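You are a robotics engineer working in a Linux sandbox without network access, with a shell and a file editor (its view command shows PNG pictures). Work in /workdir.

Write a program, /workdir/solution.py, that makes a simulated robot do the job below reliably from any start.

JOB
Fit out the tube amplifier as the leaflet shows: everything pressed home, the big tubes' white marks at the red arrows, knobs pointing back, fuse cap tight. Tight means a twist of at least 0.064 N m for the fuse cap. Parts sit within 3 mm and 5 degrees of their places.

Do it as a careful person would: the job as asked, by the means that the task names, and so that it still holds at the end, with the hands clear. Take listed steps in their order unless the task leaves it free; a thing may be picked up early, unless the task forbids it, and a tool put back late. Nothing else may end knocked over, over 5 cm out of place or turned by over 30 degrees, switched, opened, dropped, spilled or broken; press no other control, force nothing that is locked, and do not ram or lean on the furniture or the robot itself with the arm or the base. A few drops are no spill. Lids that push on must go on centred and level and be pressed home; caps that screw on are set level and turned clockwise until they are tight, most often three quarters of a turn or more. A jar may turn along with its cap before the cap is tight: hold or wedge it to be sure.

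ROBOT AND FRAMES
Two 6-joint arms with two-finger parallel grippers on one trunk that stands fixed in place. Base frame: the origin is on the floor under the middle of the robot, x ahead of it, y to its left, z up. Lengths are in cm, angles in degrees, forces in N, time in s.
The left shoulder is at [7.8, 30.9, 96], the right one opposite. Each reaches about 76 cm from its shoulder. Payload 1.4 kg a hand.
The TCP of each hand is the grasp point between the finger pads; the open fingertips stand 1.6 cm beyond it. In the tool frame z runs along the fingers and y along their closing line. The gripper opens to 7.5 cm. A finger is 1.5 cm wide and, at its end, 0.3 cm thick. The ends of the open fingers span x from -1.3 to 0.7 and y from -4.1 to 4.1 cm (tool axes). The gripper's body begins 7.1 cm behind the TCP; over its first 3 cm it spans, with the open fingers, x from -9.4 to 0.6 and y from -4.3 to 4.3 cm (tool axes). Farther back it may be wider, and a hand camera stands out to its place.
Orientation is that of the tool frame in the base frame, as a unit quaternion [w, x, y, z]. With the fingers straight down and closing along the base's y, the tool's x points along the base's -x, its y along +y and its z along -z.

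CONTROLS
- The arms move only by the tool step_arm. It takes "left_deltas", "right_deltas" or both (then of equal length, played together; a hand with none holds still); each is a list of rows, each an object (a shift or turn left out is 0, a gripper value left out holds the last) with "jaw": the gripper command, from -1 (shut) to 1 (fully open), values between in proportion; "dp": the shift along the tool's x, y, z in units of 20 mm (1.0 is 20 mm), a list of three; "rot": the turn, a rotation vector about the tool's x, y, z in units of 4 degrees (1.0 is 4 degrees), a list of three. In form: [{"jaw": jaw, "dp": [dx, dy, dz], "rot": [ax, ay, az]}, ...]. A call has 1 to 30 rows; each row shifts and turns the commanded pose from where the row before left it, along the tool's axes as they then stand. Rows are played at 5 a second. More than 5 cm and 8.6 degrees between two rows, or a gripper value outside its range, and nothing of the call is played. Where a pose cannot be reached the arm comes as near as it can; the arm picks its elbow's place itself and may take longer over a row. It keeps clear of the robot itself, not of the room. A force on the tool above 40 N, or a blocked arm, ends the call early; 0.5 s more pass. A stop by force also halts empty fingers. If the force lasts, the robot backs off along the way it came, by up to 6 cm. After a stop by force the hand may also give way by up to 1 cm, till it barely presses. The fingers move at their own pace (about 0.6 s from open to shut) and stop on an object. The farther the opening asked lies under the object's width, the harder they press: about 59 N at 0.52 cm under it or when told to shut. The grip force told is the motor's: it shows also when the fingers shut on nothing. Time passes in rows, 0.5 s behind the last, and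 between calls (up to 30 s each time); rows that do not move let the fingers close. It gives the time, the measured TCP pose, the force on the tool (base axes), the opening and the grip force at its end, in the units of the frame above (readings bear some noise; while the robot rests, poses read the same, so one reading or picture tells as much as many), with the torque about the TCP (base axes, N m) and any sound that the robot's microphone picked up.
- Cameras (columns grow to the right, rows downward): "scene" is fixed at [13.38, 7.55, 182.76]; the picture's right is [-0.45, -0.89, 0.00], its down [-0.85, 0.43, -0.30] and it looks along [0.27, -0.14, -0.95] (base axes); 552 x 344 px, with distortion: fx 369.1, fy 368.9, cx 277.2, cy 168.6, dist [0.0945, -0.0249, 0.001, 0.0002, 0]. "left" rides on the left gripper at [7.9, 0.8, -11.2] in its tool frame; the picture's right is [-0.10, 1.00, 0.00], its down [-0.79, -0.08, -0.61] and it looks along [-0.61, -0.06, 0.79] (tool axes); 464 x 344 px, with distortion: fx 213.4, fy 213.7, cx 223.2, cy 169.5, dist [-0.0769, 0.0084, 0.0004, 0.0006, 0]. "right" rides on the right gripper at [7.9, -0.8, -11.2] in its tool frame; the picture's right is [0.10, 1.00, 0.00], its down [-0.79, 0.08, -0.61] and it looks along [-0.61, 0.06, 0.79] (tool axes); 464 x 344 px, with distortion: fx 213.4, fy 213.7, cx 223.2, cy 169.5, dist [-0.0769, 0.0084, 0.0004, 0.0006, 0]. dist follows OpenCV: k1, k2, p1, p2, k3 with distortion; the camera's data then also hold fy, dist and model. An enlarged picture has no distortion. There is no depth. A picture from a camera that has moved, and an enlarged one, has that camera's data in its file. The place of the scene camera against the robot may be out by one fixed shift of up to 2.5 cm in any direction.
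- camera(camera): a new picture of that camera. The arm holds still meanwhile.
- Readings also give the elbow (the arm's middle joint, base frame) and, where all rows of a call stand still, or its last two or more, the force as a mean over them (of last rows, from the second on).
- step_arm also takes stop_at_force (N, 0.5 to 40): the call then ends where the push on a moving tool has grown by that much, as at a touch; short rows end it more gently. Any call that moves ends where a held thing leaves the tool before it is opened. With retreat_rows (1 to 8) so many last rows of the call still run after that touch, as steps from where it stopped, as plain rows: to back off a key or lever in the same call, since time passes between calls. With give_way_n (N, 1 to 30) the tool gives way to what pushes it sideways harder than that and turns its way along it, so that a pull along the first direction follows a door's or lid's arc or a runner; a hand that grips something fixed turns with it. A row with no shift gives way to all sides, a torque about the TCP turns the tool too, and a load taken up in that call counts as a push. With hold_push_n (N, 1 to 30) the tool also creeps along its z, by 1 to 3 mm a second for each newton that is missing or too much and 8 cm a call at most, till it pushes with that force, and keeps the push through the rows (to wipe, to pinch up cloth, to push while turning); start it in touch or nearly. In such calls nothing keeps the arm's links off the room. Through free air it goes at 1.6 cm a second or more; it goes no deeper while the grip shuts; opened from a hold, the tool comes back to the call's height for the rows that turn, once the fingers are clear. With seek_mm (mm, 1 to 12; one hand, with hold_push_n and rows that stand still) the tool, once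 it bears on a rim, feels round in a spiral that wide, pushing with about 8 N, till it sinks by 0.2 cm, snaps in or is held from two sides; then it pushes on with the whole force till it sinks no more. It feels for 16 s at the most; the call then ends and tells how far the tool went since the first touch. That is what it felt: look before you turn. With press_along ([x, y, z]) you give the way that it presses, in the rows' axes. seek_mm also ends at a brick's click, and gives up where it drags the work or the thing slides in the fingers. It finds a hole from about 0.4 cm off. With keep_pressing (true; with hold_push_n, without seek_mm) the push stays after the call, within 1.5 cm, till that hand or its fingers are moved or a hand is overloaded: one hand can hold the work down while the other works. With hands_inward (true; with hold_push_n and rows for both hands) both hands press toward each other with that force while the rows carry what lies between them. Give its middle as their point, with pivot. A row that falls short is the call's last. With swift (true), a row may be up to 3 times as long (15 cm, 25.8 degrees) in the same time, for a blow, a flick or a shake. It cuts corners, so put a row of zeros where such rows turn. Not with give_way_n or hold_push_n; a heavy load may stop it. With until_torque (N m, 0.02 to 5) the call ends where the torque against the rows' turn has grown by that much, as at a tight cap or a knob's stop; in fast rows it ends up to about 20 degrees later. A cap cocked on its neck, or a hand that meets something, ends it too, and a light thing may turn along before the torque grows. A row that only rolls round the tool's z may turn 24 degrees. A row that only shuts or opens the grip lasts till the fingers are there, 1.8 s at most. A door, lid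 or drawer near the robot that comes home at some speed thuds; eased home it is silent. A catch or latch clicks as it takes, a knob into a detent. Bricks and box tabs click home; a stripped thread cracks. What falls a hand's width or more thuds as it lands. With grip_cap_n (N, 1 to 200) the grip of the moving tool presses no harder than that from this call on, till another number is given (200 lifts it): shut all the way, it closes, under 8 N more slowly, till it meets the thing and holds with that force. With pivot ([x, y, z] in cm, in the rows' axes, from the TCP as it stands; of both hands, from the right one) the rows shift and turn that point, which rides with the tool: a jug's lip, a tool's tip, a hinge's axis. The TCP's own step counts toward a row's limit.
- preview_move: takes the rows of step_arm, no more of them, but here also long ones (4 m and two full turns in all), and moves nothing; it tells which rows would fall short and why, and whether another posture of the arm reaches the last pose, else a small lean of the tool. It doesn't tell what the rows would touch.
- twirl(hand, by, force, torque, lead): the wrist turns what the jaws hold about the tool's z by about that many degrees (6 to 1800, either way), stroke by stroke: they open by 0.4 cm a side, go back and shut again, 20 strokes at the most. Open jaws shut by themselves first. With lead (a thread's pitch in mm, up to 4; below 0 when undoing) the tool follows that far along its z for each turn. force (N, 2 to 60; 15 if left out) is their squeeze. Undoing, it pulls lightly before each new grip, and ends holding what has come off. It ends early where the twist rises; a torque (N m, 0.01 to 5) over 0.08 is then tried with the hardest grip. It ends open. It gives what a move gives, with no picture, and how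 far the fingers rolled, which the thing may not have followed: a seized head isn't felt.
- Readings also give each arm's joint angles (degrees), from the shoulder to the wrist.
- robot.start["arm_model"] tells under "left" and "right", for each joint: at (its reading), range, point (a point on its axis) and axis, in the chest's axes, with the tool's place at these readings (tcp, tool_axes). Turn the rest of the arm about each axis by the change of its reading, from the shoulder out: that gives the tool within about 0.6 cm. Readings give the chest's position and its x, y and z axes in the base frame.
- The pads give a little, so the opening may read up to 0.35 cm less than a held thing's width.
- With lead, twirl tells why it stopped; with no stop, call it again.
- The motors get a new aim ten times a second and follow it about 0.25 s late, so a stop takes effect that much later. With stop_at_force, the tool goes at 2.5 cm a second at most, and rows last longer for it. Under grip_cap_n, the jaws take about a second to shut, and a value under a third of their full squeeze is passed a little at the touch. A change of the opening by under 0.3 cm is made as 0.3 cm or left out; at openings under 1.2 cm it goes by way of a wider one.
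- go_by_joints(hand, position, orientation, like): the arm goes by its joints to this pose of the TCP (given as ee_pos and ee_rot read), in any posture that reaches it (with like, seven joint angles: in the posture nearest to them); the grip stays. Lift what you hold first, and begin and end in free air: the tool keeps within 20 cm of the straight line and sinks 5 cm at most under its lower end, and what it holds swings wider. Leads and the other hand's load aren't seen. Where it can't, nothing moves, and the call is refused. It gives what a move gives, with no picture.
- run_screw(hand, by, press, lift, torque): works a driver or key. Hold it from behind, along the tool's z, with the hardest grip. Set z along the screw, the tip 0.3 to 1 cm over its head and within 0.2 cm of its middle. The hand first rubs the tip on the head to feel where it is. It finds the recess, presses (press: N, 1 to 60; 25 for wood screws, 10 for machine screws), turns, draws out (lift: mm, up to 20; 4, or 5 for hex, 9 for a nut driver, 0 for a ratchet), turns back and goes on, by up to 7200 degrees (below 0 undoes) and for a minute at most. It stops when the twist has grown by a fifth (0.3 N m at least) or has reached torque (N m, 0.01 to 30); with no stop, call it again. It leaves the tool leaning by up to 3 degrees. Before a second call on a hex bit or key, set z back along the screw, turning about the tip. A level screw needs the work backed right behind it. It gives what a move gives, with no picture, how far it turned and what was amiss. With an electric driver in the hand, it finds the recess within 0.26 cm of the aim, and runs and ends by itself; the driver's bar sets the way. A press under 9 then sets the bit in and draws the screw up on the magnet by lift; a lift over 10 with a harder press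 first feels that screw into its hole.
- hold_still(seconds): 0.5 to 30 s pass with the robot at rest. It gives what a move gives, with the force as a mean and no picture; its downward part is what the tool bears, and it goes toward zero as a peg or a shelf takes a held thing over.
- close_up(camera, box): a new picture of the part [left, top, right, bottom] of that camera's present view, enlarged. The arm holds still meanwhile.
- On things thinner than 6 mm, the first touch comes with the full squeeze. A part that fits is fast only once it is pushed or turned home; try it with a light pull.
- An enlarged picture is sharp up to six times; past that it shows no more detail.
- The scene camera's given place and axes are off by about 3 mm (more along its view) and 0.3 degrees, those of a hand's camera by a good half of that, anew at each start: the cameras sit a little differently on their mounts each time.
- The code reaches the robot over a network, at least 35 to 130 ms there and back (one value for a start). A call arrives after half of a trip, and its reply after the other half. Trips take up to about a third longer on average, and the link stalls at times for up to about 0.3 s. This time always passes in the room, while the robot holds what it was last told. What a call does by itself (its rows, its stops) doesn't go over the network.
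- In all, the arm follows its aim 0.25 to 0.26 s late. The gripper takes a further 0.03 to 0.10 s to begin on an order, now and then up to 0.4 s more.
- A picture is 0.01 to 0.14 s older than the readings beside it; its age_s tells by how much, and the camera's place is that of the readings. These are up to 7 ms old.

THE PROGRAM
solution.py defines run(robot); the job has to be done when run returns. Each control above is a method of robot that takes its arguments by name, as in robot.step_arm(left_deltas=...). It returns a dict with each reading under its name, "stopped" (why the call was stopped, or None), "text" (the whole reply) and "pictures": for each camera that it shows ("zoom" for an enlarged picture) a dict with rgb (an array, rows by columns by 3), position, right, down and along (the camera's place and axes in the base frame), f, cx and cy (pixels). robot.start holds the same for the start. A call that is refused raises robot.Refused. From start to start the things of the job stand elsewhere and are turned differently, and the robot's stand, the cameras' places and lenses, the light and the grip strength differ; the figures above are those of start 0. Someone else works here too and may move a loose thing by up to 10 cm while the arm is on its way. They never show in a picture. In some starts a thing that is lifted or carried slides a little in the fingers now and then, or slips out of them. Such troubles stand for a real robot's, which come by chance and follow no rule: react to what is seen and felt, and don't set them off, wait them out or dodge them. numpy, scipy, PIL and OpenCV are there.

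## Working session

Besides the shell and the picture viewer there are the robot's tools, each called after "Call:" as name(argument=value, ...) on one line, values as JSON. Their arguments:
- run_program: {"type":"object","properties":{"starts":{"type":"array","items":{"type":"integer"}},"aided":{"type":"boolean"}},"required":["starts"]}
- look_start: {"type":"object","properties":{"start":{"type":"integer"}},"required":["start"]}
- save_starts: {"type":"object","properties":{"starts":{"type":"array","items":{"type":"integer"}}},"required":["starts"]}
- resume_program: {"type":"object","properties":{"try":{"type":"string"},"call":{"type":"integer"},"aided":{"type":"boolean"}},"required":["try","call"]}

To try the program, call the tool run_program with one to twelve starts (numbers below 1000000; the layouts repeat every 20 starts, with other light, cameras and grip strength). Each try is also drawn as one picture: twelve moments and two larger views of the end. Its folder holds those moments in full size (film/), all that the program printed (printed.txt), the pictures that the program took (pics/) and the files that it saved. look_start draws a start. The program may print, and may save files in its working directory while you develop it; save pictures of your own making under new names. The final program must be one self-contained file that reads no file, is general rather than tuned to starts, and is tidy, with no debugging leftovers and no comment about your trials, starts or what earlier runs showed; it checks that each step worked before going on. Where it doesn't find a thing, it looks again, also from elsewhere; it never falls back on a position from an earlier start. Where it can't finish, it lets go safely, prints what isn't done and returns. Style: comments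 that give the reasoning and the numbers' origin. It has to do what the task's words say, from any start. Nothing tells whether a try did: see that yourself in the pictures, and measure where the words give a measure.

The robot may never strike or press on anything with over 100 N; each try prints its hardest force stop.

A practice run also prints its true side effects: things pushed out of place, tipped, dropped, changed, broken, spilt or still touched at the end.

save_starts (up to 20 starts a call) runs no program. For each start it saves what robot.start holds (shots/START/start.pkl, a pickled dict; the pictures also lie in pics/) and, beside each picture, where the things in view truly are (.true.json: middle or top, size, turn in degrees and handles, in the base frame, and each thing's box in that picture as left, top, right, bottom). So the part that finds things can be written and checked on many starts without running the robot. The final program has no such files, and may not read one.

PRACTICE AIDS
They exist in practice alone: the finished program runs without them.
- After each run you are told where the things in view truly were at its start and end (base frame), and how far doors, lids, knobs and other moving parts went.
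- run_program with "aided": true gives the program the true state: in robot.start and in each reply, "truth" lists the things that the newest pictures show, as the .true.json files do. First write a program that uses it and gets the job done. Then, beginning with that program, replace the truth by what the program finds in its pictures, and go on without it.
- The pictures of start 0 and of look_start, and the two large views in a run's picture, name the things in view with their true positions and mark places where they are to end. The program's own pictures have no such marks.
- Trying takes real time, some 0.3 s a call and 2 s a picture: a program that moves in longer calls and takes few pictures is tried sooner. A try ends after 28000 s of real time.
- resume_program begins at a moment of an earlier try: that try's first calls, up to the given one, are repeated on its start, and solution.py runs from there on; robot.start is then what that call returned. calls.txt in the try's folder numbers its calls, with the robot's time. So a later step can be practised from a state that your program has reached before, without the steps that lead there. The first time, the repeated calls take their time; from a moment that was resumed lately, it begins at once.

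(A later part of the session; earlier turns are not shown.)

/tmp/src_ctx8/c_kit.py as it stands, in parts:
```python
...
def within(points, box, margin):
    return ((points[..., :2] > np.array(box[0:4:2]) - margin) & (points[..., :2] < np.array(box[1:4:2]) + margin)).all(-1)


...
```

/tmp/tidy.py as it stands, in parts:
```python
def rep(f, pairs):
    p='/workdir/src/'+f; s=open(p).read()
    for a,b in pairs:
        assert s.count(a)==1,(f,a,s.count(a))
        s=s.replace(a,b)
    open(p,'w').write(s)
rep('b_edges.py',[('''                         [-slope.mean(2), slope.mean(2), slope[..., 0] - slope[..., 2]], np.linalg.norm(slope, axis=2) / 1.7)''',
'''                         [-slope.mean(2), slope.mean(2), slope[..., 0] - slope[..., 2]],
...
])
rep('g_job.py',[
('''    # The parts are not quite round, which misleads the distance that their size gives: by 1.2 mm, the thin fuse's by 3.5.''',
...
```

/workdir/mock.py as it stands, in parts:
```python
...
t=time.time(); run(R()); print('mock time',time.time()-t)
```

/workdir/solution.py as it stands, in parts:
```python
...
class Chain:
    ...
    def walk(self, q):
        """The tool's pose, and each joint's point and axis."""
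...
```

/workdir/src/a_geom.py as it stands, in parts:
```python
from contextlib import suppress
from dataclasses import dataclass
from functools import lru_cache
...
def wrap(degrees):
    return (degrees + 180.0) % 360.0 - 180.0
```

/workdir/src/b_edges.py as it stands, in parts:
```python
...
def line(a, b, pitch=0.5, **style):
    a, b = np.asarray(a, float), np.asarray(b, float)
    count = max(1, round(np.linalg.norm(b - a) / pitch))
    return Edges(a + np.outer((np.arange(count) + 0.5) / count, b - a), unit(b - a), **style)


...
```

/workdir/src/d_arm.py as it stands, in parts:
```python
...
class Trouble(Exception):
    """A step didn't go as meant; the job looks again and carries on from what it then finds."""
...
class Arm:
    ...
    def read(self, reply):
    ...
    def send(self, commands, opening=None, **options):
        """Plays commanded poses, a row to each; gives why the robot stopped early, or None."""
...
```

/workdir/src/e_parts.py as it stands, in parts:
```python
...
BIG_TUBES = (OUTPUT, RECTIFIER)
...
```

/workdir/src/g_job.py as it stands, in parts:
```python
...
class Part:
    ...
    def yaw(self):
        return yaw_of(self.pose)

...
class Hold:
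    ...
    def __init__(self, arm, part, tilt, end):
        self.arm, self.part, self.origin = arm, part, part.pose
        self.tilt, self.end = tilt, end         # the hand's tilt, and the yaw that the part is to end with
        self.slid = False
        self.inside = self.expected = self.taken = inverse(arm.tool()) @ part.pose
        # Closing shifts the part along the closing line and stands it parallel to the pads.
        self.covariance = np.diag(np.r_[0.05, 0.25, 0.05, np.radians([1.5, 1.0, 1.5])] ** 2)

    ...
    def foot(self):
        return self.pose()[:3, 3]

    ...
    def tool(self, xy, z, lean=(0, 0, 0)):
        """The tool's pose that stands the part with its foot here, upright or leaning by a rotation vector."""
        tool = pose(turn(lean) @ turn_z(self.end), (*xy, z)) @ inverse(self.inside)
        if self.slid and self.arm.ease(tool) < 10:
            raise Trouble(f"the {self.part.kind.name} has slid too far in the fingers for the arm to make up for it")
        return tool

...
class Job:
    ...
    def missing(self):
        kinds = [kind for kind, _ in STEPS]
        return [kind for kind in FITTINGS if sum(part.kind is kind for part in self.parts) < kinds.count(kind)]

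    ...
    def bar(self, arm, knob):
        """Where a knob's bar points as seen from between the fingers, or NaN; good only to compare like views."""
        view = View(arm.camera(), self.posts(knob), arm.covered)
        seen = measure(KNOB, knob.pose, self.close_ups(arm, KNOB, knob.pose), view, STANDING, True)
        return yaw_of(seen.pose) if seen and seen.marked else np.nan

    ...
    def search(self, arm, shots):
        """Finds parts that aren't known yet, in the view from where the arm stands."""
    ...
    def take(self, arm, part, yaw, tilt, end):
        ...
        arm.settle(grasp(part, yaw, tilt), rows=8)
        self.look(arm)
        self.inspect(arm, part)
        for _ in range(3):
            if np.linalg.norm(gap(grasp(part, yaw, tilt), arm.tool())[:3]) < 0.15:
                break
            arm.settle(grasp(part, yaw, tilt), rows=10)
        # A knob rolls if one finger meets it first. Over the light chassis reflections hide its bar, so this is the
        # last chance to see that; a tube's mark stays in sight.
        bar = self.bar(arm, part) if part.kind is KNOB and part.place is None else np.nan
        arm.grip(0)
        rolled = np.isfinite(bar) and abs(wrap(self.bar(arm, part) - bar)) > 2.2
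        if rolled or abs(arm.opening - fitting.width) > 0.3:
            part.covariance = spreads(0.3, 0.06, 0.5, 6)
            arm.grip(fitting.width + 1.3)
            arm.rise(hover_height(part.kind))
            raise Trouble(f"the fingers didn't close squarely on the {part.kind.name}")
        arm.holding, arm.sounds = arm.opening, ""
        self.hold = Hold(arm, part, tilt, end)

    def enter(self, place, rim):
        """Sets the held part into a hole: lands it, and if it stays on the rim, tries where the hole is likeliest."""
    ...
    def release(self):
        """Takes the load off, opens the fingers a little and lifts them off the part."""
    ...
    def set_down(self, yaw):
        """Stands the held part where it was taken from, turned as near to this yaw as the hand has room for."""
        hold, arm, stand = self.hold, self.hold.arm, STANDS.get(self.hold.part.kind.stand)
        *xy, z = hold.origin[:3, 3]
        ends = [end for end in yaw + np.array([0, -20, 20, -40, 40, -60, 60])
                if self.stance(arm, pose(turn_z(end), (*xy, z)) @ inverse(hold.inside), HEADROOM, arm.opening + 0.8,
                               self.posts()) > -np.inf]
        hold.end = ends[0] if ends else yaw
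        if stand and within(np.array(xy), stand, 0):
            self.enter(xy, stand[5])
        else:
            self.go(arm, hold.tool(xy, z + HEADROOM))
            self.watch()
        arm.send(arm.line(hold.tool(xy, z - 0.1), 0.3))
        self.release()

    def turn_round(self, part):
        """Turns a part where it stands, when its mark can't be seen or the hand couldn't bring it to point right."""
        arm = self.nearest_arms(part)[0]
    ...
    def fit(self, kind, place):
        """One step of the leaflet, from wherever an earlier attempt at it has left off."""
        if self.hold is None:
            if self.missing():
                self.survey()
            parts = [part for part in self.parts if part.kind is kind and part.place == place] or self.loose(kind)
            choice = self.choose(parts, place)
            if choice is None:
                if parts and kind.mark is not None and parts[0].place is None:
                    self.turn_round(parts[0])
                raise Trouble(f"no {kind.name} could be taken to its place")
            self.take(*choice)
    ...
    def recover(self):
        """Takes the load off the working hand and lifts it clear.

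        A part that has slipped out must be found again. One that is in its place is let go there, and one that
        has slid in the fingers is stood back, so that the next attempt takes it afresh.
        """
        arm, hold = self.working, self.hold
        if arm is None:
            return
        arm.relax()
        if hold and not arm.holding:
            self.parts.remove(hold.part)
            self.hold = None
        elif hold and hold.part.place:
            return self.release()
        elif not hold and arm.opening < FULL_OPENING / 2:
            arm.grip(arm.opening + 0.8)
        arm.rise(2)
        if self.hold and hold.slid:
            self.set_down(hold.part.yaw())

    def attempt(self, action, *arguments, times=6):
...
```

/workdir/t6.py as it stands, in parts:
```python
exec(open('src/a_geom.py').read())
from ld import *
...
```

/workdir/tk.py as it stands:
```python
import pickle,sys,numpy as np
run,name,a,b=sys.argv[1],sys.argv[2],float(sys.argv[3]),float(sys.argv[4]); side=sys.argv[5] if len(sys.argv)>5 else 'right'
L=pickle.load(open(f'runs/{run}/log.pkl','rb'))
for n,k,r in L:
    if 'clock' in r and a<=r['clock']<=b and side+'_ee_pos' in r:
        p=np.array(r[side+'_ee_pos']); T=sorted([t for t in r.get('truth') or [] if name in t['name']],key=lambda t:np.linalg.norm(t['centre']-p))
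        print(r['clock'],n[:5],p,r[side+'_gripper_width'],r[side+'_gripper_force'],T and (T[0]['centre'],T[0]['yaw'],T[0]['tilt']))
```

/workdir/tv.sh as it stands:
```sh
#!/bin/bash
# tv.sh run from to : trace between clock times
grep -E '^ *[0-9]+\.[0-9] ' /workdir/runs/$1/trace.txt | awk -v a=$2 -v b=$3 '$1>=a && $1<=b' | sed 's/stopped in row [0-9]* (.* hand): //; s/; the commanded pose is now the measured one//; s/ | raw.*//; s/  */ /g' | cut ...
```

```bash
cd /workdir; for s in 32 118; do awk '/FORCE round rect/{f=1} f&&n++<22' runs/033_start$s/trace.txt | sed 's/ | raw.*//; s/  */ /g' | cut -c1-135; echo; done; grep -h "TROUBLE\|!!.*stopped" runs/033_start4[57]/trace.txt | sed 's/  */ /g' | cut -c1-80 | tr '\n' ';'
```

```text
 290.5 FORCE round rectifier tube
 290.5 sweep (50, -40, 45)
 298.4 inspect rectifier tube True sh 0.88/308 [1.8] M [-5.03 30.03 -4.77] y-144.9 t0.3 err [-0.04 0.01 -0.01] yaw 0.1 tilt 0
 304.1 inspect rectifier tube True sh 0.88/279 [1.8] M [-5.04 30.04 -4.76] y-144.8 t0.5 err [-0.05 0.02 -0.01] yaw 0.2 tilt 0
 309.6 taken 2.87 inside [ 3.38 -0.03 3.18]
 316.1 watch sh 0.82/268 [1.1] M [-5.34 29.72 -1.02] y124.3 t0.7 err [-0.11 0.06 0.04] yaw -0.7 tilt 1
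 322.7 watch sh 0.84/272 [0.9] M [-4.97 30.11 -2.69] y126.9 t0.5 err [-0.1 0.09 -0.03] yaw 0.9 tilt 1
 328.0 land [-5.4 16.99 -3.84] F [-2.3 0.2 3. ]
 331.7 aim [-5.29 16.82 -3.82] F [ 0.9 -0.2 0.5]
 335.8 inspect rectifier tube False sh 0.17/44 [] - [-5.29 29.82 -3.82] y125.4 t1.0 err [-9.83 -8.83 4.44] yaw 177.4 tilt 92
 335.8 ===== rectifier tube (0.0, 13.0) call 296
 335.8 choose ('[-5.29 29.82 -3.82] y125.4 t1.0', 'left', (-70, 50, 180.0))
 341.8 inspect rectifier tube False sh 0.23/75 [] - [-5.29 29.82 -3.82] y125.4 t1.0 err [-9.83 -8.83 4.44] yaw 177.4 tilt 92
 341.8 TROUBLE take a part isn't where it was
 341.8 RECOVER
 345.9 ===== rectifier tube (0.0, 13.0) call 303
 345.9 survey left ((-13, 20, 15), 0, 10)
 350.3 inspect fuse True sh 0.84/47 [0.9] - [-4.48 21.52 -4.98] y0.0 t0.2 err [ 0.02 0.02 -0.02] tyaw -90.0 tilt 0
 350.3 survey left ((-13, 27, 11), 0, 5)
 354.0 inspect fuse True sh 0.76/44 [0.3] - [-4.48 21.52 -4.98] y0.0 t0.2 err [ 0.02 0.02 -0.02] tyaw -90.0 tilt 0
 354.0 inspect fuse cap True sh 0.94/61 [0.7] - [ 2.08 24.02 -4.99] y-0.0 t0.2 err [ 0.07 0.02 -0.03] tyaw -90.0 tilt 0
 354.0 survey right ((-13, 20, 15), 0, 10)

 288.3 FORCE round rectifier tube
 288.3 sweep (50, -40, 45)
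 296.2 inspect rectifier tube True sh 0.89/307 [1.8] M [-5.04 30.03 -4.76] y-144.7 t0.2 err [-0.04 0.02 0. ] yaw 0.3 tilt 0
 301.9 inspect rectifier tube True sh 0.92/295 [1.3] M [-5.05 30.05 -4.76] y-144.8 t0.3 err [-0.06 0.04 -0. ] yaw 0.2 tilt 0
 307.4 taken 2.84 inside [3.48 0.09 3.2 ]
 314.0 watch sh 0.83/263 [1.9] M [-5.22 29.93 -0.98] y126.2 t0.9 err [ 0.03 -0.01 -0.02] yaw 0.2 tilt 1
 321.1 watch sh 0.88/285 [1.3] M [-5.13 30.1 -3.07] y125.6 t0.4 err [-0.02 0.02 -0.01] yaw -0.4 tilt 1
 326.4 land [-5.21 17.14 -3.82] F [-0.7 -1. 0.3]
 330.0 aim [-4.82 17.02 -3.78] F [ 0.5 -0.4 -0.7]
 334.2 inspect rectifier tube False sh 0.25/80 [] - [-4.82 30.02 -3.78] y125.4 t0.5 err [-0.95 5.05 3.58] yaw -38.6 tilt 92
 334.2 ===== rectifier tube (0.0, 13.0) call 271
 334.2 choose ('[-4.82 30.02 -3.78] y125.4 t0.5', 'left', (-70, 50, 180.0))
 340.2 inspect rectifier tube False sh 0.31/99 [] - [-4.82 30.02 -3.78] y125.4 t0.5 err [-0.95 5.05 3.58] yaw -38.6 tilt 92
 340.2 TROUBLE take a part isn't where it was
 340.2 RECOVER
 344.3 ===== rectifier tube (0.0, 13.0) call 278
 344.3 survey left ((-13, 20, 15), 0, 10)
 348.7 inspect fuse True sh 0.90/52 [0.5] - [-4.49 21.52 -4.95] y0.0 t0.2 err [0. 0.02 0.01] tyaw -90.0 tilt 0
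 348.7 survey left ((-13, 27, 11), 0, 5)
 352.4 inspect fuse True sh 0.97/56 [0.3] - [-4.49 21.53 -4.95] y0.0 t0.2 err [0. 0.03 0.01] tyaw -90.0 tilt 0
 352.4 inspect fuse cap True sh 0.75/50 [2.2] - [ 2.07 24.04 -4.92] y-0.0 t0.3 err [-0.04 0.04 0.04] tyaw -90.0 tilt 0
 352.4 survey right ((-13, 20, 15), 0, 10)

 81.4 TROUBLE fit the output tube is held too high up to be pressed; 156.3 TROUBLE enter forced; 190.7 TROUBLE take a part isn't where it was; 419.7 TROUBLE enter forced; 699.9 TROUBLE enter forced; 941.1 TROUBLE enter forced;1046.3 TROUBLE hook_on the fuse cap has shifted in the fingers;1345.8 TROUBLE enter forced; 90.2 TROUBLE fit the output tube is held too high up to be pressed; 182.6 TROUBLE enter forced; 417.2 TROUBLE enter forced; 662.9 TROUBLE enter forced; 897.5 TROUBLE enter forced; 987.0 TROUBLE hook_on the fuse cap has shifted in the fingers;1278.8 TROUBLE enter forced;1316.0 !! 863 stopped in row 5 (right hand): the held thing left the tool; the c;1316.0 TROUBLE enter the part has slipped out of the fingers;1477.8 TROUBLE take the fingers didn't close squarely on the knob;
```

```bash
cd /workdir && W=125 ./tv.sh 033_start45 160 192; echo; W=125 ./tv.sh 033_start47 190 215 | head -6; echo;  W=135 ./tv.sh 033_start47 1278 1345 | head -24; python3 tk.py 033_start32 rectifier 322 336 left | grep step
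```

```text
 166.1 watch sh 0.86/288 SLID [0.8] M [-12.39 22.54 -0.71] y130.9 t0.8 err [-0.01 -0.03 -0.06] yaw 0.9 tilt 1
 173.3 watch sh 0.85/279 SLID [0.9] M [-12.5 22.42 -2.92] y130.6 t0.1 err [-0.08 0.01 -0.06] yaw 0.6 tilt 1
 178.7 land [-12.72 16.02 -3.83] F [-0.8 -0.4 1.5]
 182.2 aim [-12.72 15.78 -3.83] F [-0.4 0.3 -0.4]
 186.8 ===== output tube (0.0, 6.5) call 176
 186.8 choose ('[-12.72 22.28 -3.83] y130.7 t1.5', 'left', (-70, 50, 180.0))
 190.7 inspect output tube False sh 0.46/138 [] - [-12.72 22.28 -3.83] y130.7 t1.5 err [-0.24 -0.02 0.93] yaw -6.3 tilt 0
 190.7 TROUBLE take a part isn't where it was
 190.7 RECOVER

 192.2 watch sh 0.86/282 SLID [1.8] M [-12.49 22.46 -0.63] y132.2 t0.5 err [-0.04 -0.05 -0.07] yaw 1.2 tilt 1
 199.1 watch sh 0.86/285 SLID [1.9] M [-12.49 22.51 -2.96] y130.8 t0.4 err [-0.06 -0.01 0. ] yaw 0.8 tilt 1
 204.4 land [-12.62 15.86 -4.05] F [-0.7 -1.6 -0.6]
 207.6 aim [-12.38 15.92 -4.81] F [-0.6 0.2 0.2]
 212.2 ===== output tube (0.0, 6.5) call 184
 212.2 choose ('[-12.38 22.42 -4.81] y130.5 t0.4', 'left', (-70, 50, 180.0))

1278.8 watch sh 0.83/64 [0.8] - [-6.73 4.53 3.98] y0.2 t0.1 err [-0.13 -0.07 0.04] yaw 0.2 tilt 0
1278.8 FORCE back knob
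1278.8 TROUBLE enter forced
1278.8 RECOVER
1281.0 aim [-0.12 0.02 4.02] F [-0.3 -0.3 -0.8]
1285.5 watch sh 0.85/68 SLID [0.9] - [-14.23 -12.47 -2.39] y24.9 t0.4 err [-0.02 0.03 -0.03] yaw -0.1 tilt 0
1290.4 aim [ -7.77 -17.27 -4.9 ] F [-0.5 -0.8 -0.3]
1293.8 ===== knob (-6.6, 4.5) call 849
1293.8 choose ('[-14.37 -12.77 -4.9 ] y24.8 t0.3', 'right', (60, 35, 0.0))
1304.8 inspect knob True sh 0.72/72 [0.3] M [-14.33 -12.74 -4.96] y25.3 t0.3 err [-0.03 0.06 -0. ] yaw 0.3 tilt 0
1309.7 look True sh 0.64/120 inn [-0.08 -0. -0.01 -0.01 0.08 0.03]
1309.7 inspect knob True sh 0.85/70 [0.9] - [-14.35 -12.73 -4.97] y25.3 t0.2 err [-0.05 0.07 -0.01] yaw 0.3 tilt 0
1309.7 bar 25.5
1311.6 bar 26.1
1311.6 taken 1.93 inside [ 1.19 -0.01 2.33]
1316.0 !! 863 the held thing left the tool None 
1316.0 TROUBLE enter the part has slipped out of the fingers
1316.0 RECOVER
1317.5 aim [ -6.8 -16.38 6.4 ] F [-0.5 -0.1 0. ]
1319.1 ===== knob (-6.6, 4.5) call 865
1319.1 survey right ((-13, 20, 15), 0, 10)
1322.6 inspect knob True sh 0.83/79 [0.9] M [-14.31 -24.32 -4.94] y64.7 t0.1 err [-0.11 0.08 0.02] yaw -0.3 tilt 0
1322.6 inspect knob True sh 0.88/81 [0.7] M [-14.29 -18.53 -4.94] y-39.9 t0.4 err [-0.1 0.07 0.02] yaw 0.1 tilt 0
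1322.6 inspect knob True sh 0.86/77 [1.1] M [-14.31 -30.12 -4.94] y-15.2 t0.2 err [-0.11 0.08 0.02] yaw -0.2 tilt 0
322.7 step_ [53.29 29.87 82.08] 2.87 54.3 ([53.1, 30.0, 81.7], -144.0, 1)
328.0 step_ [52.95 29.75 80.95] 2.87 54.2 ([52.8, 29.8, 80.6], -146.0, 2)
330.0 step_ [53.   29.76 80.92] 2.87 54.0 ([52.8, 29.8, 80.6], -145.0, 2)
331.7 step_ [53.04 29.76 80.97] 2.87 54.0 ([52.9, 29.8, 80.6], -145.0, 2)
332.9 step_ [53.09 29.75 80.99] 3.86 0.1 ([59.8, 33.1, 77.0], 60.0, 92)
335.8 step_ [53.27 29.79 86.79] 3.86 0.0 ([62.6, 38.7, 76.1], 38.0, 92)
```

```bash
cd /workdir && cat > /tmp/ed.py <<'E'
exec(open('/tmp/tidy.py').read().split("rep('b_edges.py'")[0])
rep('g_job.py',[
('''        self.slid = False
''','''        self.slid = False
        self.returning = False                  # whether it is on its way back to where it stood
'''),
('''        hold.end = ends[0] if ends else yaw
        if stand and within(np.array(xy), stand, 0):
            self.enter(xy, stand[5])
''','''        hold.end, hold.returning = ends[0] if ends else yaw, True
        if stand and within(np.array(xy), stand, 0):    # a big tube's spigot goes 4.3 mm in before its pins have to
            self.enter(xy, stand[5] - 0.43 * (hold.part.kind in BIG_TUBES))
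'''),
('''        arm.send(arm.line(hold.tool(xy, z - 0.1), 0.3))
        self.release()
''','''        arm.send(arm.line(hold.tool(xy, z - 0.1), 0.3))
        if hold.foot()[2] > z + 0.4:
            raise Trouble(f"the {hold.part.kind.name} won't stand where it stood")
        self.release()
'''),
('''        if self.hold is None:
            if self.missing():''','''        if self.hold and (self.hold.slid or self.hold.returning):       # better stood back and taken afresh
            self.set_down(self.hold.part.yaw())
        if self.hold is None:
            if self.missing():'''),
('''        """Takes the load off the working hand and lifts it clear.

        A part that has slipped out must be found again. One that is in its place is let go there, and one that
        has slid in the fingers is stood back, so that the next attempt takes it afresh.
        """
''','''        """Takes the load off the working hand and lifts it clear.

        A part that has slipped out must be found again. One that is in its place is let go there, to be taken afresh.
        """
'''),
('''        if self.hold and hold.slid:
            self.set_down(hold.part.yaw())
''',''),
])
E
python3 /tmp/ed.py && awk 'length>120{printf "%s:%d:%d\n", FILENAME, FNR, length}' src/*.py; ./build.sh x1.py && OMP_NUM_THREADS=1 timeout 550 python3 mock.py 2>&1 | tail -3; ./build.sh x8.py; W=110 ./tv.sh 033_start47 1323 1400 | grep "knob" | grep -v "survey" | awk '{print $1,$2,$4,$9,$10,$11,$12,$13}' | head -8
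```

```text
All parts are home and the fuse cap is tight.
mock time 134.74908995628357
1326.5 inspect True [-14.31 -24.33 -4.94] y64.7 t0.1
1326.5 inspect True [-14.29 -18.54 -4.94] y-40.0 t0.5
1326.5 inspect True [-14.31 -30.12 -4.94] y-15.1 t0.3
1326.5 inspect True [-14.28 -12.67 -4.96] y26.6 t0.1
1340.5 inspect True [-14.28 -18.52 -4.96] y-40.1 t0.5
1340.5 inspect True [-14.3 -24.32 -4.96] y64.7 t0.0
1340.5 inspect True [-14.27 -12.67 -4.96] y26.4 t0.0
1345.6 inspect True [-14.26 -18.49 -4.97] y-40.1 t0.3
```

Call:
run_program(starts=[32,118,48,49], aided=true)

```text
start 32: the program ran to its end; ended at 1616 s after 1050 calls; force stops 0; side effects: none; picture: runs/034_start32/film.png
truly, at the start (base frame, cm): rectifier tube middle [53.0, 30.0, 79.6], turned -55.0 degrees; output tube middle [45.5, 22.5, 80.7], turned -140.0 degrees; output tube middle [45.5, 30.0, 80.7], turned -70.0 degrees; driver tube middle [59.5, -21.5, 78.6], turned -90.0 degrees; driver tube middle [59.5, -26.7, 78.6], turned -90.0 degrees; driver tube middle [59.5, -31.9, 78.6], turned -90.0 degrees; tube shield middle [52.0, -21.1, 78.4], turned -90.0 degrees; tube shield middle [52.0, -26.7, 78.4], turned -90.0 degrees; tube shield middle [52.0, -32.3, 78.4], turned -90.0 degrees; fuse cap middle [60.0, 24.0, 76.6], turned -90.0 degrees; pointer knob middle [43.7, -12.8, 76.4], turned -65.0 degrees; pointer knob middle [43.7, -18.6, 76.4], turned -130.0 degrees; pointer knob middle [43.7, -24.4, 76.4], turned -25.0 degrees; pointer knob middle [43.7, -30.2, 76.4], turned -105.0 degrees
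truly, at the end (base frame, cm): rectifier tube middle [58.1, 13.0, 84.5], turned -90.0 degrees; output tube middle [58.1, 6.5, 85.6], turned -91.0 degrees; output tube middle [58.1, 0.0, 85.6], turned -90.0 degrees; tube shield middle [58.1, -12.5, 83.4], turned -90.0 degrees; tube shield middle [58.1, -6.5, 83.4], turned -90.0 degrees; tube shield middle [64.1, -12.5, 83.4], turned -90.0 degrees; fuse cap middle [51.5, 13.0, 83.0], turned -90.0 degrees; pointer knob middle [51.5, 4.5, 81.7], turned -89.0 degrees; pointer knob middle [51.5, -6.5, 81.7], turned -90.0 degrees; pointer knob middle [51.5, -1.0, 81.7], turned -90.0 degrees; pointer knob middle [51.5, -12.0, 81.7], turned -91.0 degrees
truly, parts that move: piano seventh octave b key slides from 0 (shut) to 10 (open) mm: -0 at the start, -0 to -0 on the way, -0 at the end; piano eighth octave c key slides from 0 (shut) to 10 (open) mm: -0 at the start, -0 to -0 on the way, -0 at the end
All parts are home and the fuse cap is tight.

start 118: the program ran to its end; ended at 1794 s after 1155 calls; force stops 0; side effects: none; picture: runs/034_start118/film.png
truly, at the start (base frame, cm): rectifier tube middle [53.0, 30.0, 79.6], turned -55.0 degrees; output tube middle [45.5, 22.5, 80.7], turned -140.0 degrees; output tube middle [45.5, 30.0, 80.7], turned -70.0 degrees; driver tube middle [59.5, -21.5, 78.6], turned -90.0 degrees; driver tube middle [59.5, -26.7, 78.6], turned -90.0 degrees; driver tube middle [59.5, -31.9, 78.6], turned -90.0 degrees; tube shield middle [52.0, -21.1, 78.4], turned -90.0 degrees; tube shield middle [52.0, -26.7, 78.4], turned -90.0 degrees; tube shield middle [52.0, -32.3, 78.4], turned -90.0 degrees; fuse cap middle [60.0, 24.0, 76.6], turned -90.0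 degrees; pointer knob middle [43.7, -12.8, 76.4], turned -65.0 degrees; pointer knob middle [43.7, -18.6, 76.4], turned -130.0 degrees; pointer knob middle [43.7, -24.4, 76.4], turned -25.0 degrees
truly, at the end (base frame, cm): rectifier tube middle [58.1, 13.0, 84.5], turned -91.0 degrees; output tube middle [58.1, 6.5, 85.6], turned -90.0 degrees; output tube middle [58.0, 0.0, 85.6], turned -90.0 degrees; tube shield middle [58.0, -12.5, 83.4], turned -90.0 degrees; tube shield middle [58.0, -6.5, 83.4], turned -90.0 degrees; tube shield middle [64.0, -12.5, 83.4], turned -90.0 degrees; fuse cap middle [51.5, 13.0, 83.0], turned -86.0 degrees; pointer knob middle [51.4, -1.0, 81.7], turned -90.0 degrees; pointer knob middle [51.4, 4.5, 81.7], turned -90.0 degrees; pointer knob middle [51.4, -12.0, 81.7], turned -90.0 degrees; pointer knob middle [51.4, -6.5, 81.7], turned -91.0 degrees
truly, parts that move: piano seventh octave b key slides from 0 (shut) to 10 (open) mm: -0 at the start, -0 to -0 on the way, -0 at the end; piano seventh octave a key slides from 0 (shut) to 10 (open) mm: -0 at the start, -0 to -0 on the way, -0 at the end; piano eighth octave c key slides from 0 (shut) to 10 (open) mm: -0 at the start, -0 to -0 on the way, -0 at the end; piano seventh octave g key slides from 0 (shut) to 10 (open) mm: -0 at the start, -0 to -0 on the way, -0 at the end; piano seventh octave a sharp key slides from 0 (shut) to 10 (open) mm: -0 at the start, -0 to -0 on the way, -0 at the end; piano seventh octave g sharp key slides from 0 (shut) to 10 (open) mm: -0 at the start, -0 to -0 on the way, -0 at the end
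All parts are home and the fuse cap is tight.

start 48: the program ran to its end; ended at 1652 s after 1135 calls; force stops 0; side effects: none; picture: runs/034_start48/film.png
truly, at the start (base frame, cm): rectifier tube middle [53.0, 30.0, 79.6], turned -55.0 degrees; output tube middle [45.5, 22.5, 80.7], turned -140.0 degrees; output tube middle [45.5, 30.0, 80.7], turned -70.0 degrees; driver tube middle [59.5, -21.5, 78.6], turned -90.0 degrees; driver tube middle [59.5, -26.7, 78.6], turned -90.0 degrees; driver tube middle [59.5, -31.9, 78.6], turned -90.0 degrees; tube shield middle [52.0, -21.1, 78.4], turned -90.0 degrees; tube shield middle [52.0, -26.7, 78.4], turned -90.0 degrees; tube shield middle [52.0, -32.3, 78.4], turned -90.0 degrees; fuse cap middle [60.0, 24.0, 76.6], turned -90.0 degrees; pointer knob middle [43.7, -12.8, 76.4], turned -65.0 degrees; pointer knob middle [43.7, -18.6, 76.4], turned -130.0 degrees; pointer knob middle [43.7, -24.4, 76.4], turned -25.0 degrees; pointer knob middle [43.7, -30.2, 76.4], turned -105.0 degrees
truly, at the end (base frame, cm): rectifier tube middle [58.1, 13.0, 84.5], turned -90.0 degrees; output tube middle [58.1, 6.5, 85.6], turned -89.0 degrees; output tube middle [58.1, 0.0, 85.6], turned -91.0 degrees; tube shield middle [58.1, -12.5, 83.4], turned -88.0 degrees; tube shield middle [58.1, -6.5, 83.4], turned -90.0 degrees; tube shield middle [64.1, -12.5, 83.4], turned -95.0 degrees; fuse cap middle [51.5, 13.0, 83.0], turned -88.0 degrees; pointer knob middle [51.5, 4.5, 81.7], turned -89.0 degrees; pointer knob middle [51.5, -12.0, 81.7], turned -90.0 degrees; pointer knob middle [51.5, -1.0, 81.7], turned -86.0 degrees; pointer knob middle [51.5, -6.5, 81.7], turned -90.0 degrees
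All parts are home and the fuse cap is tight.

start 49: the program ran to its end; ended at 1552 s after 1075 calls; force stops 0; side effects: none; picture: runs/034_start49/film.png
truly, at the start (base frame, cm): rectifier tube middle [53.0, 30.0, 79.6], turned -55.0 degrees; output tube middle [45.5, 22.5, 80.7], turned -140.0 degrees; output tube middle [45.5, 30.0, 80.7], turned -70.0 degrees; driver tube middle [59.5, -21.5, 78.6], turned -90.0 degrees; driver tube middle [59.5, -26.7, 78.6], turned -90.0 degrees; driver tube middle [59.5, -31.9, 78.6], turned -90.0 degrees; tube shield middle [52.0, -21.1, 78.4], turned -90.0 degrees; tube shield middle [52.0, -26.7, 78.4], turned -90.0 degrees; tube shield middle [52.0, -32.3, 78.4], turned -90.0 degrees; fuse cap middle [60.0, 24.0, 76.6], turned -90.0 degrees; pointer knob middle [43.7, -12.8, 76.4], turned -65.0 degrees; pointer knob middle [43.7, -18.6, 76.4], turned -130.0 degrees; pointer knob middle [43.7, -24.4, 76.4], turned -25.0 degrees
truly, at the end (base frame, cm): rectifier tube middle [58.2, 13.0, 84.5], turned -91.0 degrees; output tube middle [58.1, 6.5, 85.6], turned -91.0 degrees; output tube middle [58.1, 0.0, 85.6], turned -90.0 degrees; tube shield middle [58.1, -12.5, 83.4], turned -90.0 degrees; tube shield middle [58.1, -6.5, 83.4], turned -89.0 degrees; tube shield middle [64.1, -12.5, 83.4], turned -103.0 degrees; fuse cap middle [51.6, 13.0, 83.0], turned -101.0 degrees; pointer knob middle [51.5, 4.5, 81.7], turned -90.0 degrees; pointer knob middle [51.5, -1.0, 81.7], turned -90.0 degrees; pointer knob middle [51.5, -12.0, 81.7], turned -90.0 degrees; pointer knob middle [51.5, -6.5, 81.7], turned -90.0 degrees
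truly, parts that move: piano seventh octave b key slides from 0 (shut) to 10 (open) mm: -0 at the start, -0 to -0 on the way, -0 at the end; piano eighth octave c key slides from 0 (shut) to 10 (open) mm: -0 at the start, -0 to -0 on the way, -0 at the end
All parts are home and the fuse cap is tight.
```

```bash
cd /workdir; awk '/===== knob \(-6.6, -1.0\)/{f=1} /===== knob \(-6.6, -6.5\)/{f=0} f' runs/034_start48/trace.txt | sed 's/ | raw.*//; s/  */ /g' | cut -c1-125 | head -30; grep -h "TROUBLE\|!!.*stopped" runs/034_*/trace.txt | grep -v "forced\|too high\|has shifted" | sed 's/  */ /g' | cut -c1-90
```

```text
1419.8 ===== knob (-6.6, -1.0) call 954
1419.8 choose ('[-14.33 -24.38 -4.96] y64.9 t0.2', 'right', (70, 35, 0.0))
1432.3 inspect knob True sh 0.94/89 [0.7] M [-14.31 -24.39 -4.95] y64.8 t0.1 err [-0.12 0.01 0.01] yaw -0.2 tilt 0
1432.3 inspect knob True sh 0.92/71 [0.9] - [-14.32 -18.58 -4.96] y-40.2 t0.3 err [-0.13 0.02 0. ] yaw -0.2 tilt 0
1437.3 inspect knob True sh 0.85/70 [0.7] - [-14.3 -24.4 -4.94] y64.8 t0.1 err [-0.11 0. 0.02] yaw -0.2 tilt 0
1437.3 bar 65.1
1439.0 bar 66.1
1439.0 taken 1.96 inside [1.06 0.06 2.33]
1443.8 !! 969 stopped in row 5 (right hand): the held thing left the tool; the commanded pose is now the measured one thud 
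1443.8 TROUBLE enter the part has slipped out of the fingers
1443.8 RECOVER
1445.4 aim [ -7.69 -23.39 9.47] F [-0.2 0.7 -0.7]
1447.0 ===== knob (-6.6, -1.0) call 971
1447.0 survey right ((-13, 20, 15), 0, 10)
1450.9 inspect knob True sh 0.81/72 [0.9] M [-14.31 -18.58 -4.96] y-40.2 t0.4 err [-0.11 0.03 0. ] yaw -0.2 tilt 0
1450.9 inspect knob True sh 0.85/76 [2.2] M [-14.31 -30.17 -4.95] y-14.9 t1.6 err [-0.13 0.04 0.01] yaw 0.1 tilt 0
1450.9 inspect knob True sh 0.86/77 [0.7] M [-13.6 -24.16 -4.96] y55.6 t0.2 err [-0.1 0.04 -0. ] yaw -0.4 tilt 0
1450.9 survey right ((-13, 27, 11), 0, 5)
1454.4 inspect knob True sh 0.89/86 [2.5] M [-14.24 -18.56 -4.94] y-40.2 t0.3 err [-0.05 0.04 0.02] yaw -0.2 tilt 0
1454.4 inspect knob True sh 0.80/70 [3.4] M [-14.28 -30.16 -4.94] y-14.9 t2.3 err [-0.11 0.05 0.02] yaw 0.1 tilt 0
1454.4 inspect knob True sh 0.82/72 [4.5, 3.3] M [-13.51 -24.12 -4.93] y56.0 t1.8 err [-0.03 0.05 0.03] yaw -0.0 tilt 0
1454.4 choose ('[-13.51 -24.12 -4.93] y56.0 t1.8', 'right', (70, 35, 0.0))
1466.8 inspect knob True sh 0.84/78 [3.5] M [-13.58 -24.14 -4.98] y56.0 t1.1 err [-0.09 0.04 -0.02] yaw -0.0 tilt 0
1466.8 inspect knob True sh 0.86/64 [2.5] - [-14.31 -18.57 -4.96] y-40.2 t0.2 err [-0.11 0.03 0. ] yaw -0.2 tilt 0
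1471.8 look True sh 0.69/141 inn [ 0.04 -0.03 0.06 0.08 -0.06 -0.05]
1471.8 inspect knob True sh 0.84/67 [2.0] - [-13.6 -24.14 -4.94] y56.0 t0.8 err [-0.11 0.05 0.02] yaw -0.0 tilt 0
1471.8 bar 55.6
1473.8 bar 57.7
1473.8 taken 1.96 inside [ 1.1 -0.03 2.14]
1481.6 watch sh 0.88/70 [1.2] - [-7.01 -0.99 3.54] y0.3 t1.3 err [ 0.02 -0. -0.1 ] yaw -3.7 tilt 1
1005.7 TROUBLE take a pose is out of reach
1443.8 !! 969 stopped in row 5 (right hand): the held thing left the tool; the commanded p
1443.8 TROUBLE enter the part has slipped out of the fingers
 978.1 TROUBLE watch the fuse cap can't be made out in the fingers
```

```bash
cd /workdir && cat > t49.py <<'E'
import glob,re,numpy as np
np.set_printoptions(precision=1,suppress=True,linewidth=200)
R=[];nan=0;rej=[]
for f in sorted(glob.glob('runs/02[56]_*/trace.txt')+glob.glob('runs/03[1-4]_*/trace.txt')):
    L=open(f).read().split('\n')
    for i,l in enumerate(L[:-3]):
        if ' bar ' in l and ' bar ' in L[i+1]:
            a,b=float(l.split()[-1]),float(L[i+1].split()[-1]); m=re.search(r'yaw (-?[\d.]+)',L[i-1])
            if 'taken' not in L[i+2]: rej.append(b-a); continue
            w=[x for x in L[i+3:i+6] if ' watch ' in x]
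            if not w or not m: continue
            n=re.search(r' yaw (-?[\d.]+)',w[0])
            if n: R.append((b-a,-float(n.group(1)),float(m.group(1))))
        elif ' bar nan' in l: nan+=1
R=np.array(R); print(len(R),'nan',nan,np.isnan(R[:,0]).sum(),'rejected',np.array(rej)); R=R[np.isfinite(R[:,0])]
print('sd diff,roll',R.std(0),'mean',R.mean(0),'fit',np.polyfit(R[:,0],R[:,1],1).round(2),'resid',(R[:,1]-np.polyval(np.polyfit(R[:,0],R[:,1],1),R[:,0])).std())
print(R[(abs(R[:,0])>1.2)|(abs(R[:,1])>1.7)][:,:2].T)
E
python3 t49.py; W=130 ./tv.sh 034_start32 0 9999 | grep -B3 -A6 "TROUBLE take a pose\|can't be made" | head -12;  W=130 ./tv.sh 034_start118 0 9999 | grep -B4 -A5 "TROUBLE take a pose\|can't be made" | head -22
```

```text
120 nan 18 14 rejected [ 2.3  2.6 -2.3  2.3]
sd diff,roll [0.7 0.8 0.4] mean [ 0.3  0.1 -0.1] fit [ 0.5 -0. ] resid 0.7405092783697207
[[ 1.7  1.3  0.6  1.7  1.8  0.1 -0.6 -1.3  1.6  1.6  2.   1.3  1.4  2.1  1.5]
 [ 0.   0.2 -2.7  1.9  3.  -2.5 -2.   1.2  0.3 -1.2  0.8  0.2 -0.2  3.7  0.3]]
1005.7 ===== fuse cap (-6.6, 13.0) call 689
1005.7 choose ('[ 1.95 24. -4.92] y-0.0 t0.2', 'left', (-40, 35, np.float64(-0.004683267874739993)))
1005.7 FORCE swing
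1005.7 TROUBLE take a pose is out of reach
1005.7 RECOVER
1012.4 ===== fuse cap (-6.6, 13.0) call 692
1012.4 choose ('[ 1.95 24. -4.92] y-0.0 t0.2', 'left', (-40, 35, np.float64(-0.004683267874739993)))
1018.5 inspect fuse cap True sh 0.85/54 [1.4] - [ 1.97 24.03 -4.92] y-0.0 t0.2 err [-0.04 0.03 0.04] tyaw -90.0 tilt 0
1023.9 look True sh 0.68/130 inn [-0.05 -0.19 0.02 -0.15 0.07 -0.14]
1023.9 inspect fuse cap True sh 0.93/61 [1.1] - [ 1.97 24.05 -4.94] y-0.0 t0.2 err [-0.03 0.05 0.02] tyaw -90.0 tilt 0
```

```bash
cd /workdir && cat > /tmp/ed.py <<'E'
exec(open('/tmp/tidy.py').read().split("rep('b_edges.py'")[0])
rep('g_job.py',[
('''        # last chance to see that; a tube's mark stays in sight.
''','''        # last chance to see that; a tube's mark stays in sight. Two readings of the bar agree to about 0.7 degrees.
'''),
('abs(wrap(self.bar(arm, part) - bar)) > 2.2','abs(wrap(self.bar(arm, part) - bar)) > 1.65'),
])
rep('a_geom.py',[('''from contextlib import suppress
''','''"""Fits out the tube amplifier in the leaflet's order: big tubes, drivers, shields, fuse, fuse cap, knobs.

The sockets forgive about 1 mm, while the arms' readings are off by several millimetres and degrees. So the kit
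itself serves as the yardstick: before every grasp and every insertion the hand's camera fits the kit's edges,
and a filter learns from that how the arm truly stands. Each part is found in the pictures, measured again in the
fingers, felt into its place, pressed until it snaps and looked at once more. A step that fails is tried anew
from what the pictures then show.
"""
from contextlib import suppress
''')])
E
python3 /tmp/ed.py && awk 'length>120{printf "%s:%d:%d\n", FILENAME, FNR, length}' src/*.py; ./build.sh && OMP_NUM_THREADS=1 timeout 550 python3 mock.py 2>&1 | tail -2; wc -l solution.py; grep -n -i "open(\|pickle\|truth\|debug\|trial\|start [0-9]\|runs/" solution.py; python3 - <<'E'
import ast,re
s=open('/workdir/solution.py').read(); t=ast.parse(s)
names=[n.name for n in ast.walk(t) if isinstance(n,(ast.FunctionDef,ast.ClassDef))]+[x.id for n in t.body if isinstance(n,ast.Assign) for tg in n.targets for x in ast.walk(tg) if isinstance(x,ast.Name)]
print('unused:',[n for n in names if len(re.findall(r'\b'+n+r'\b',s))<2])
E
cp solution.py /tmp/final_v1.py; rm -rf /tmp/src_v1; cp -r src /tmp/src_v1
```

```text
All parts are home and the fuse cap is tight.
mock time 129.13120889663696
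1945 solution.py
unused: ['run', '__getitem__', '__len__']
```

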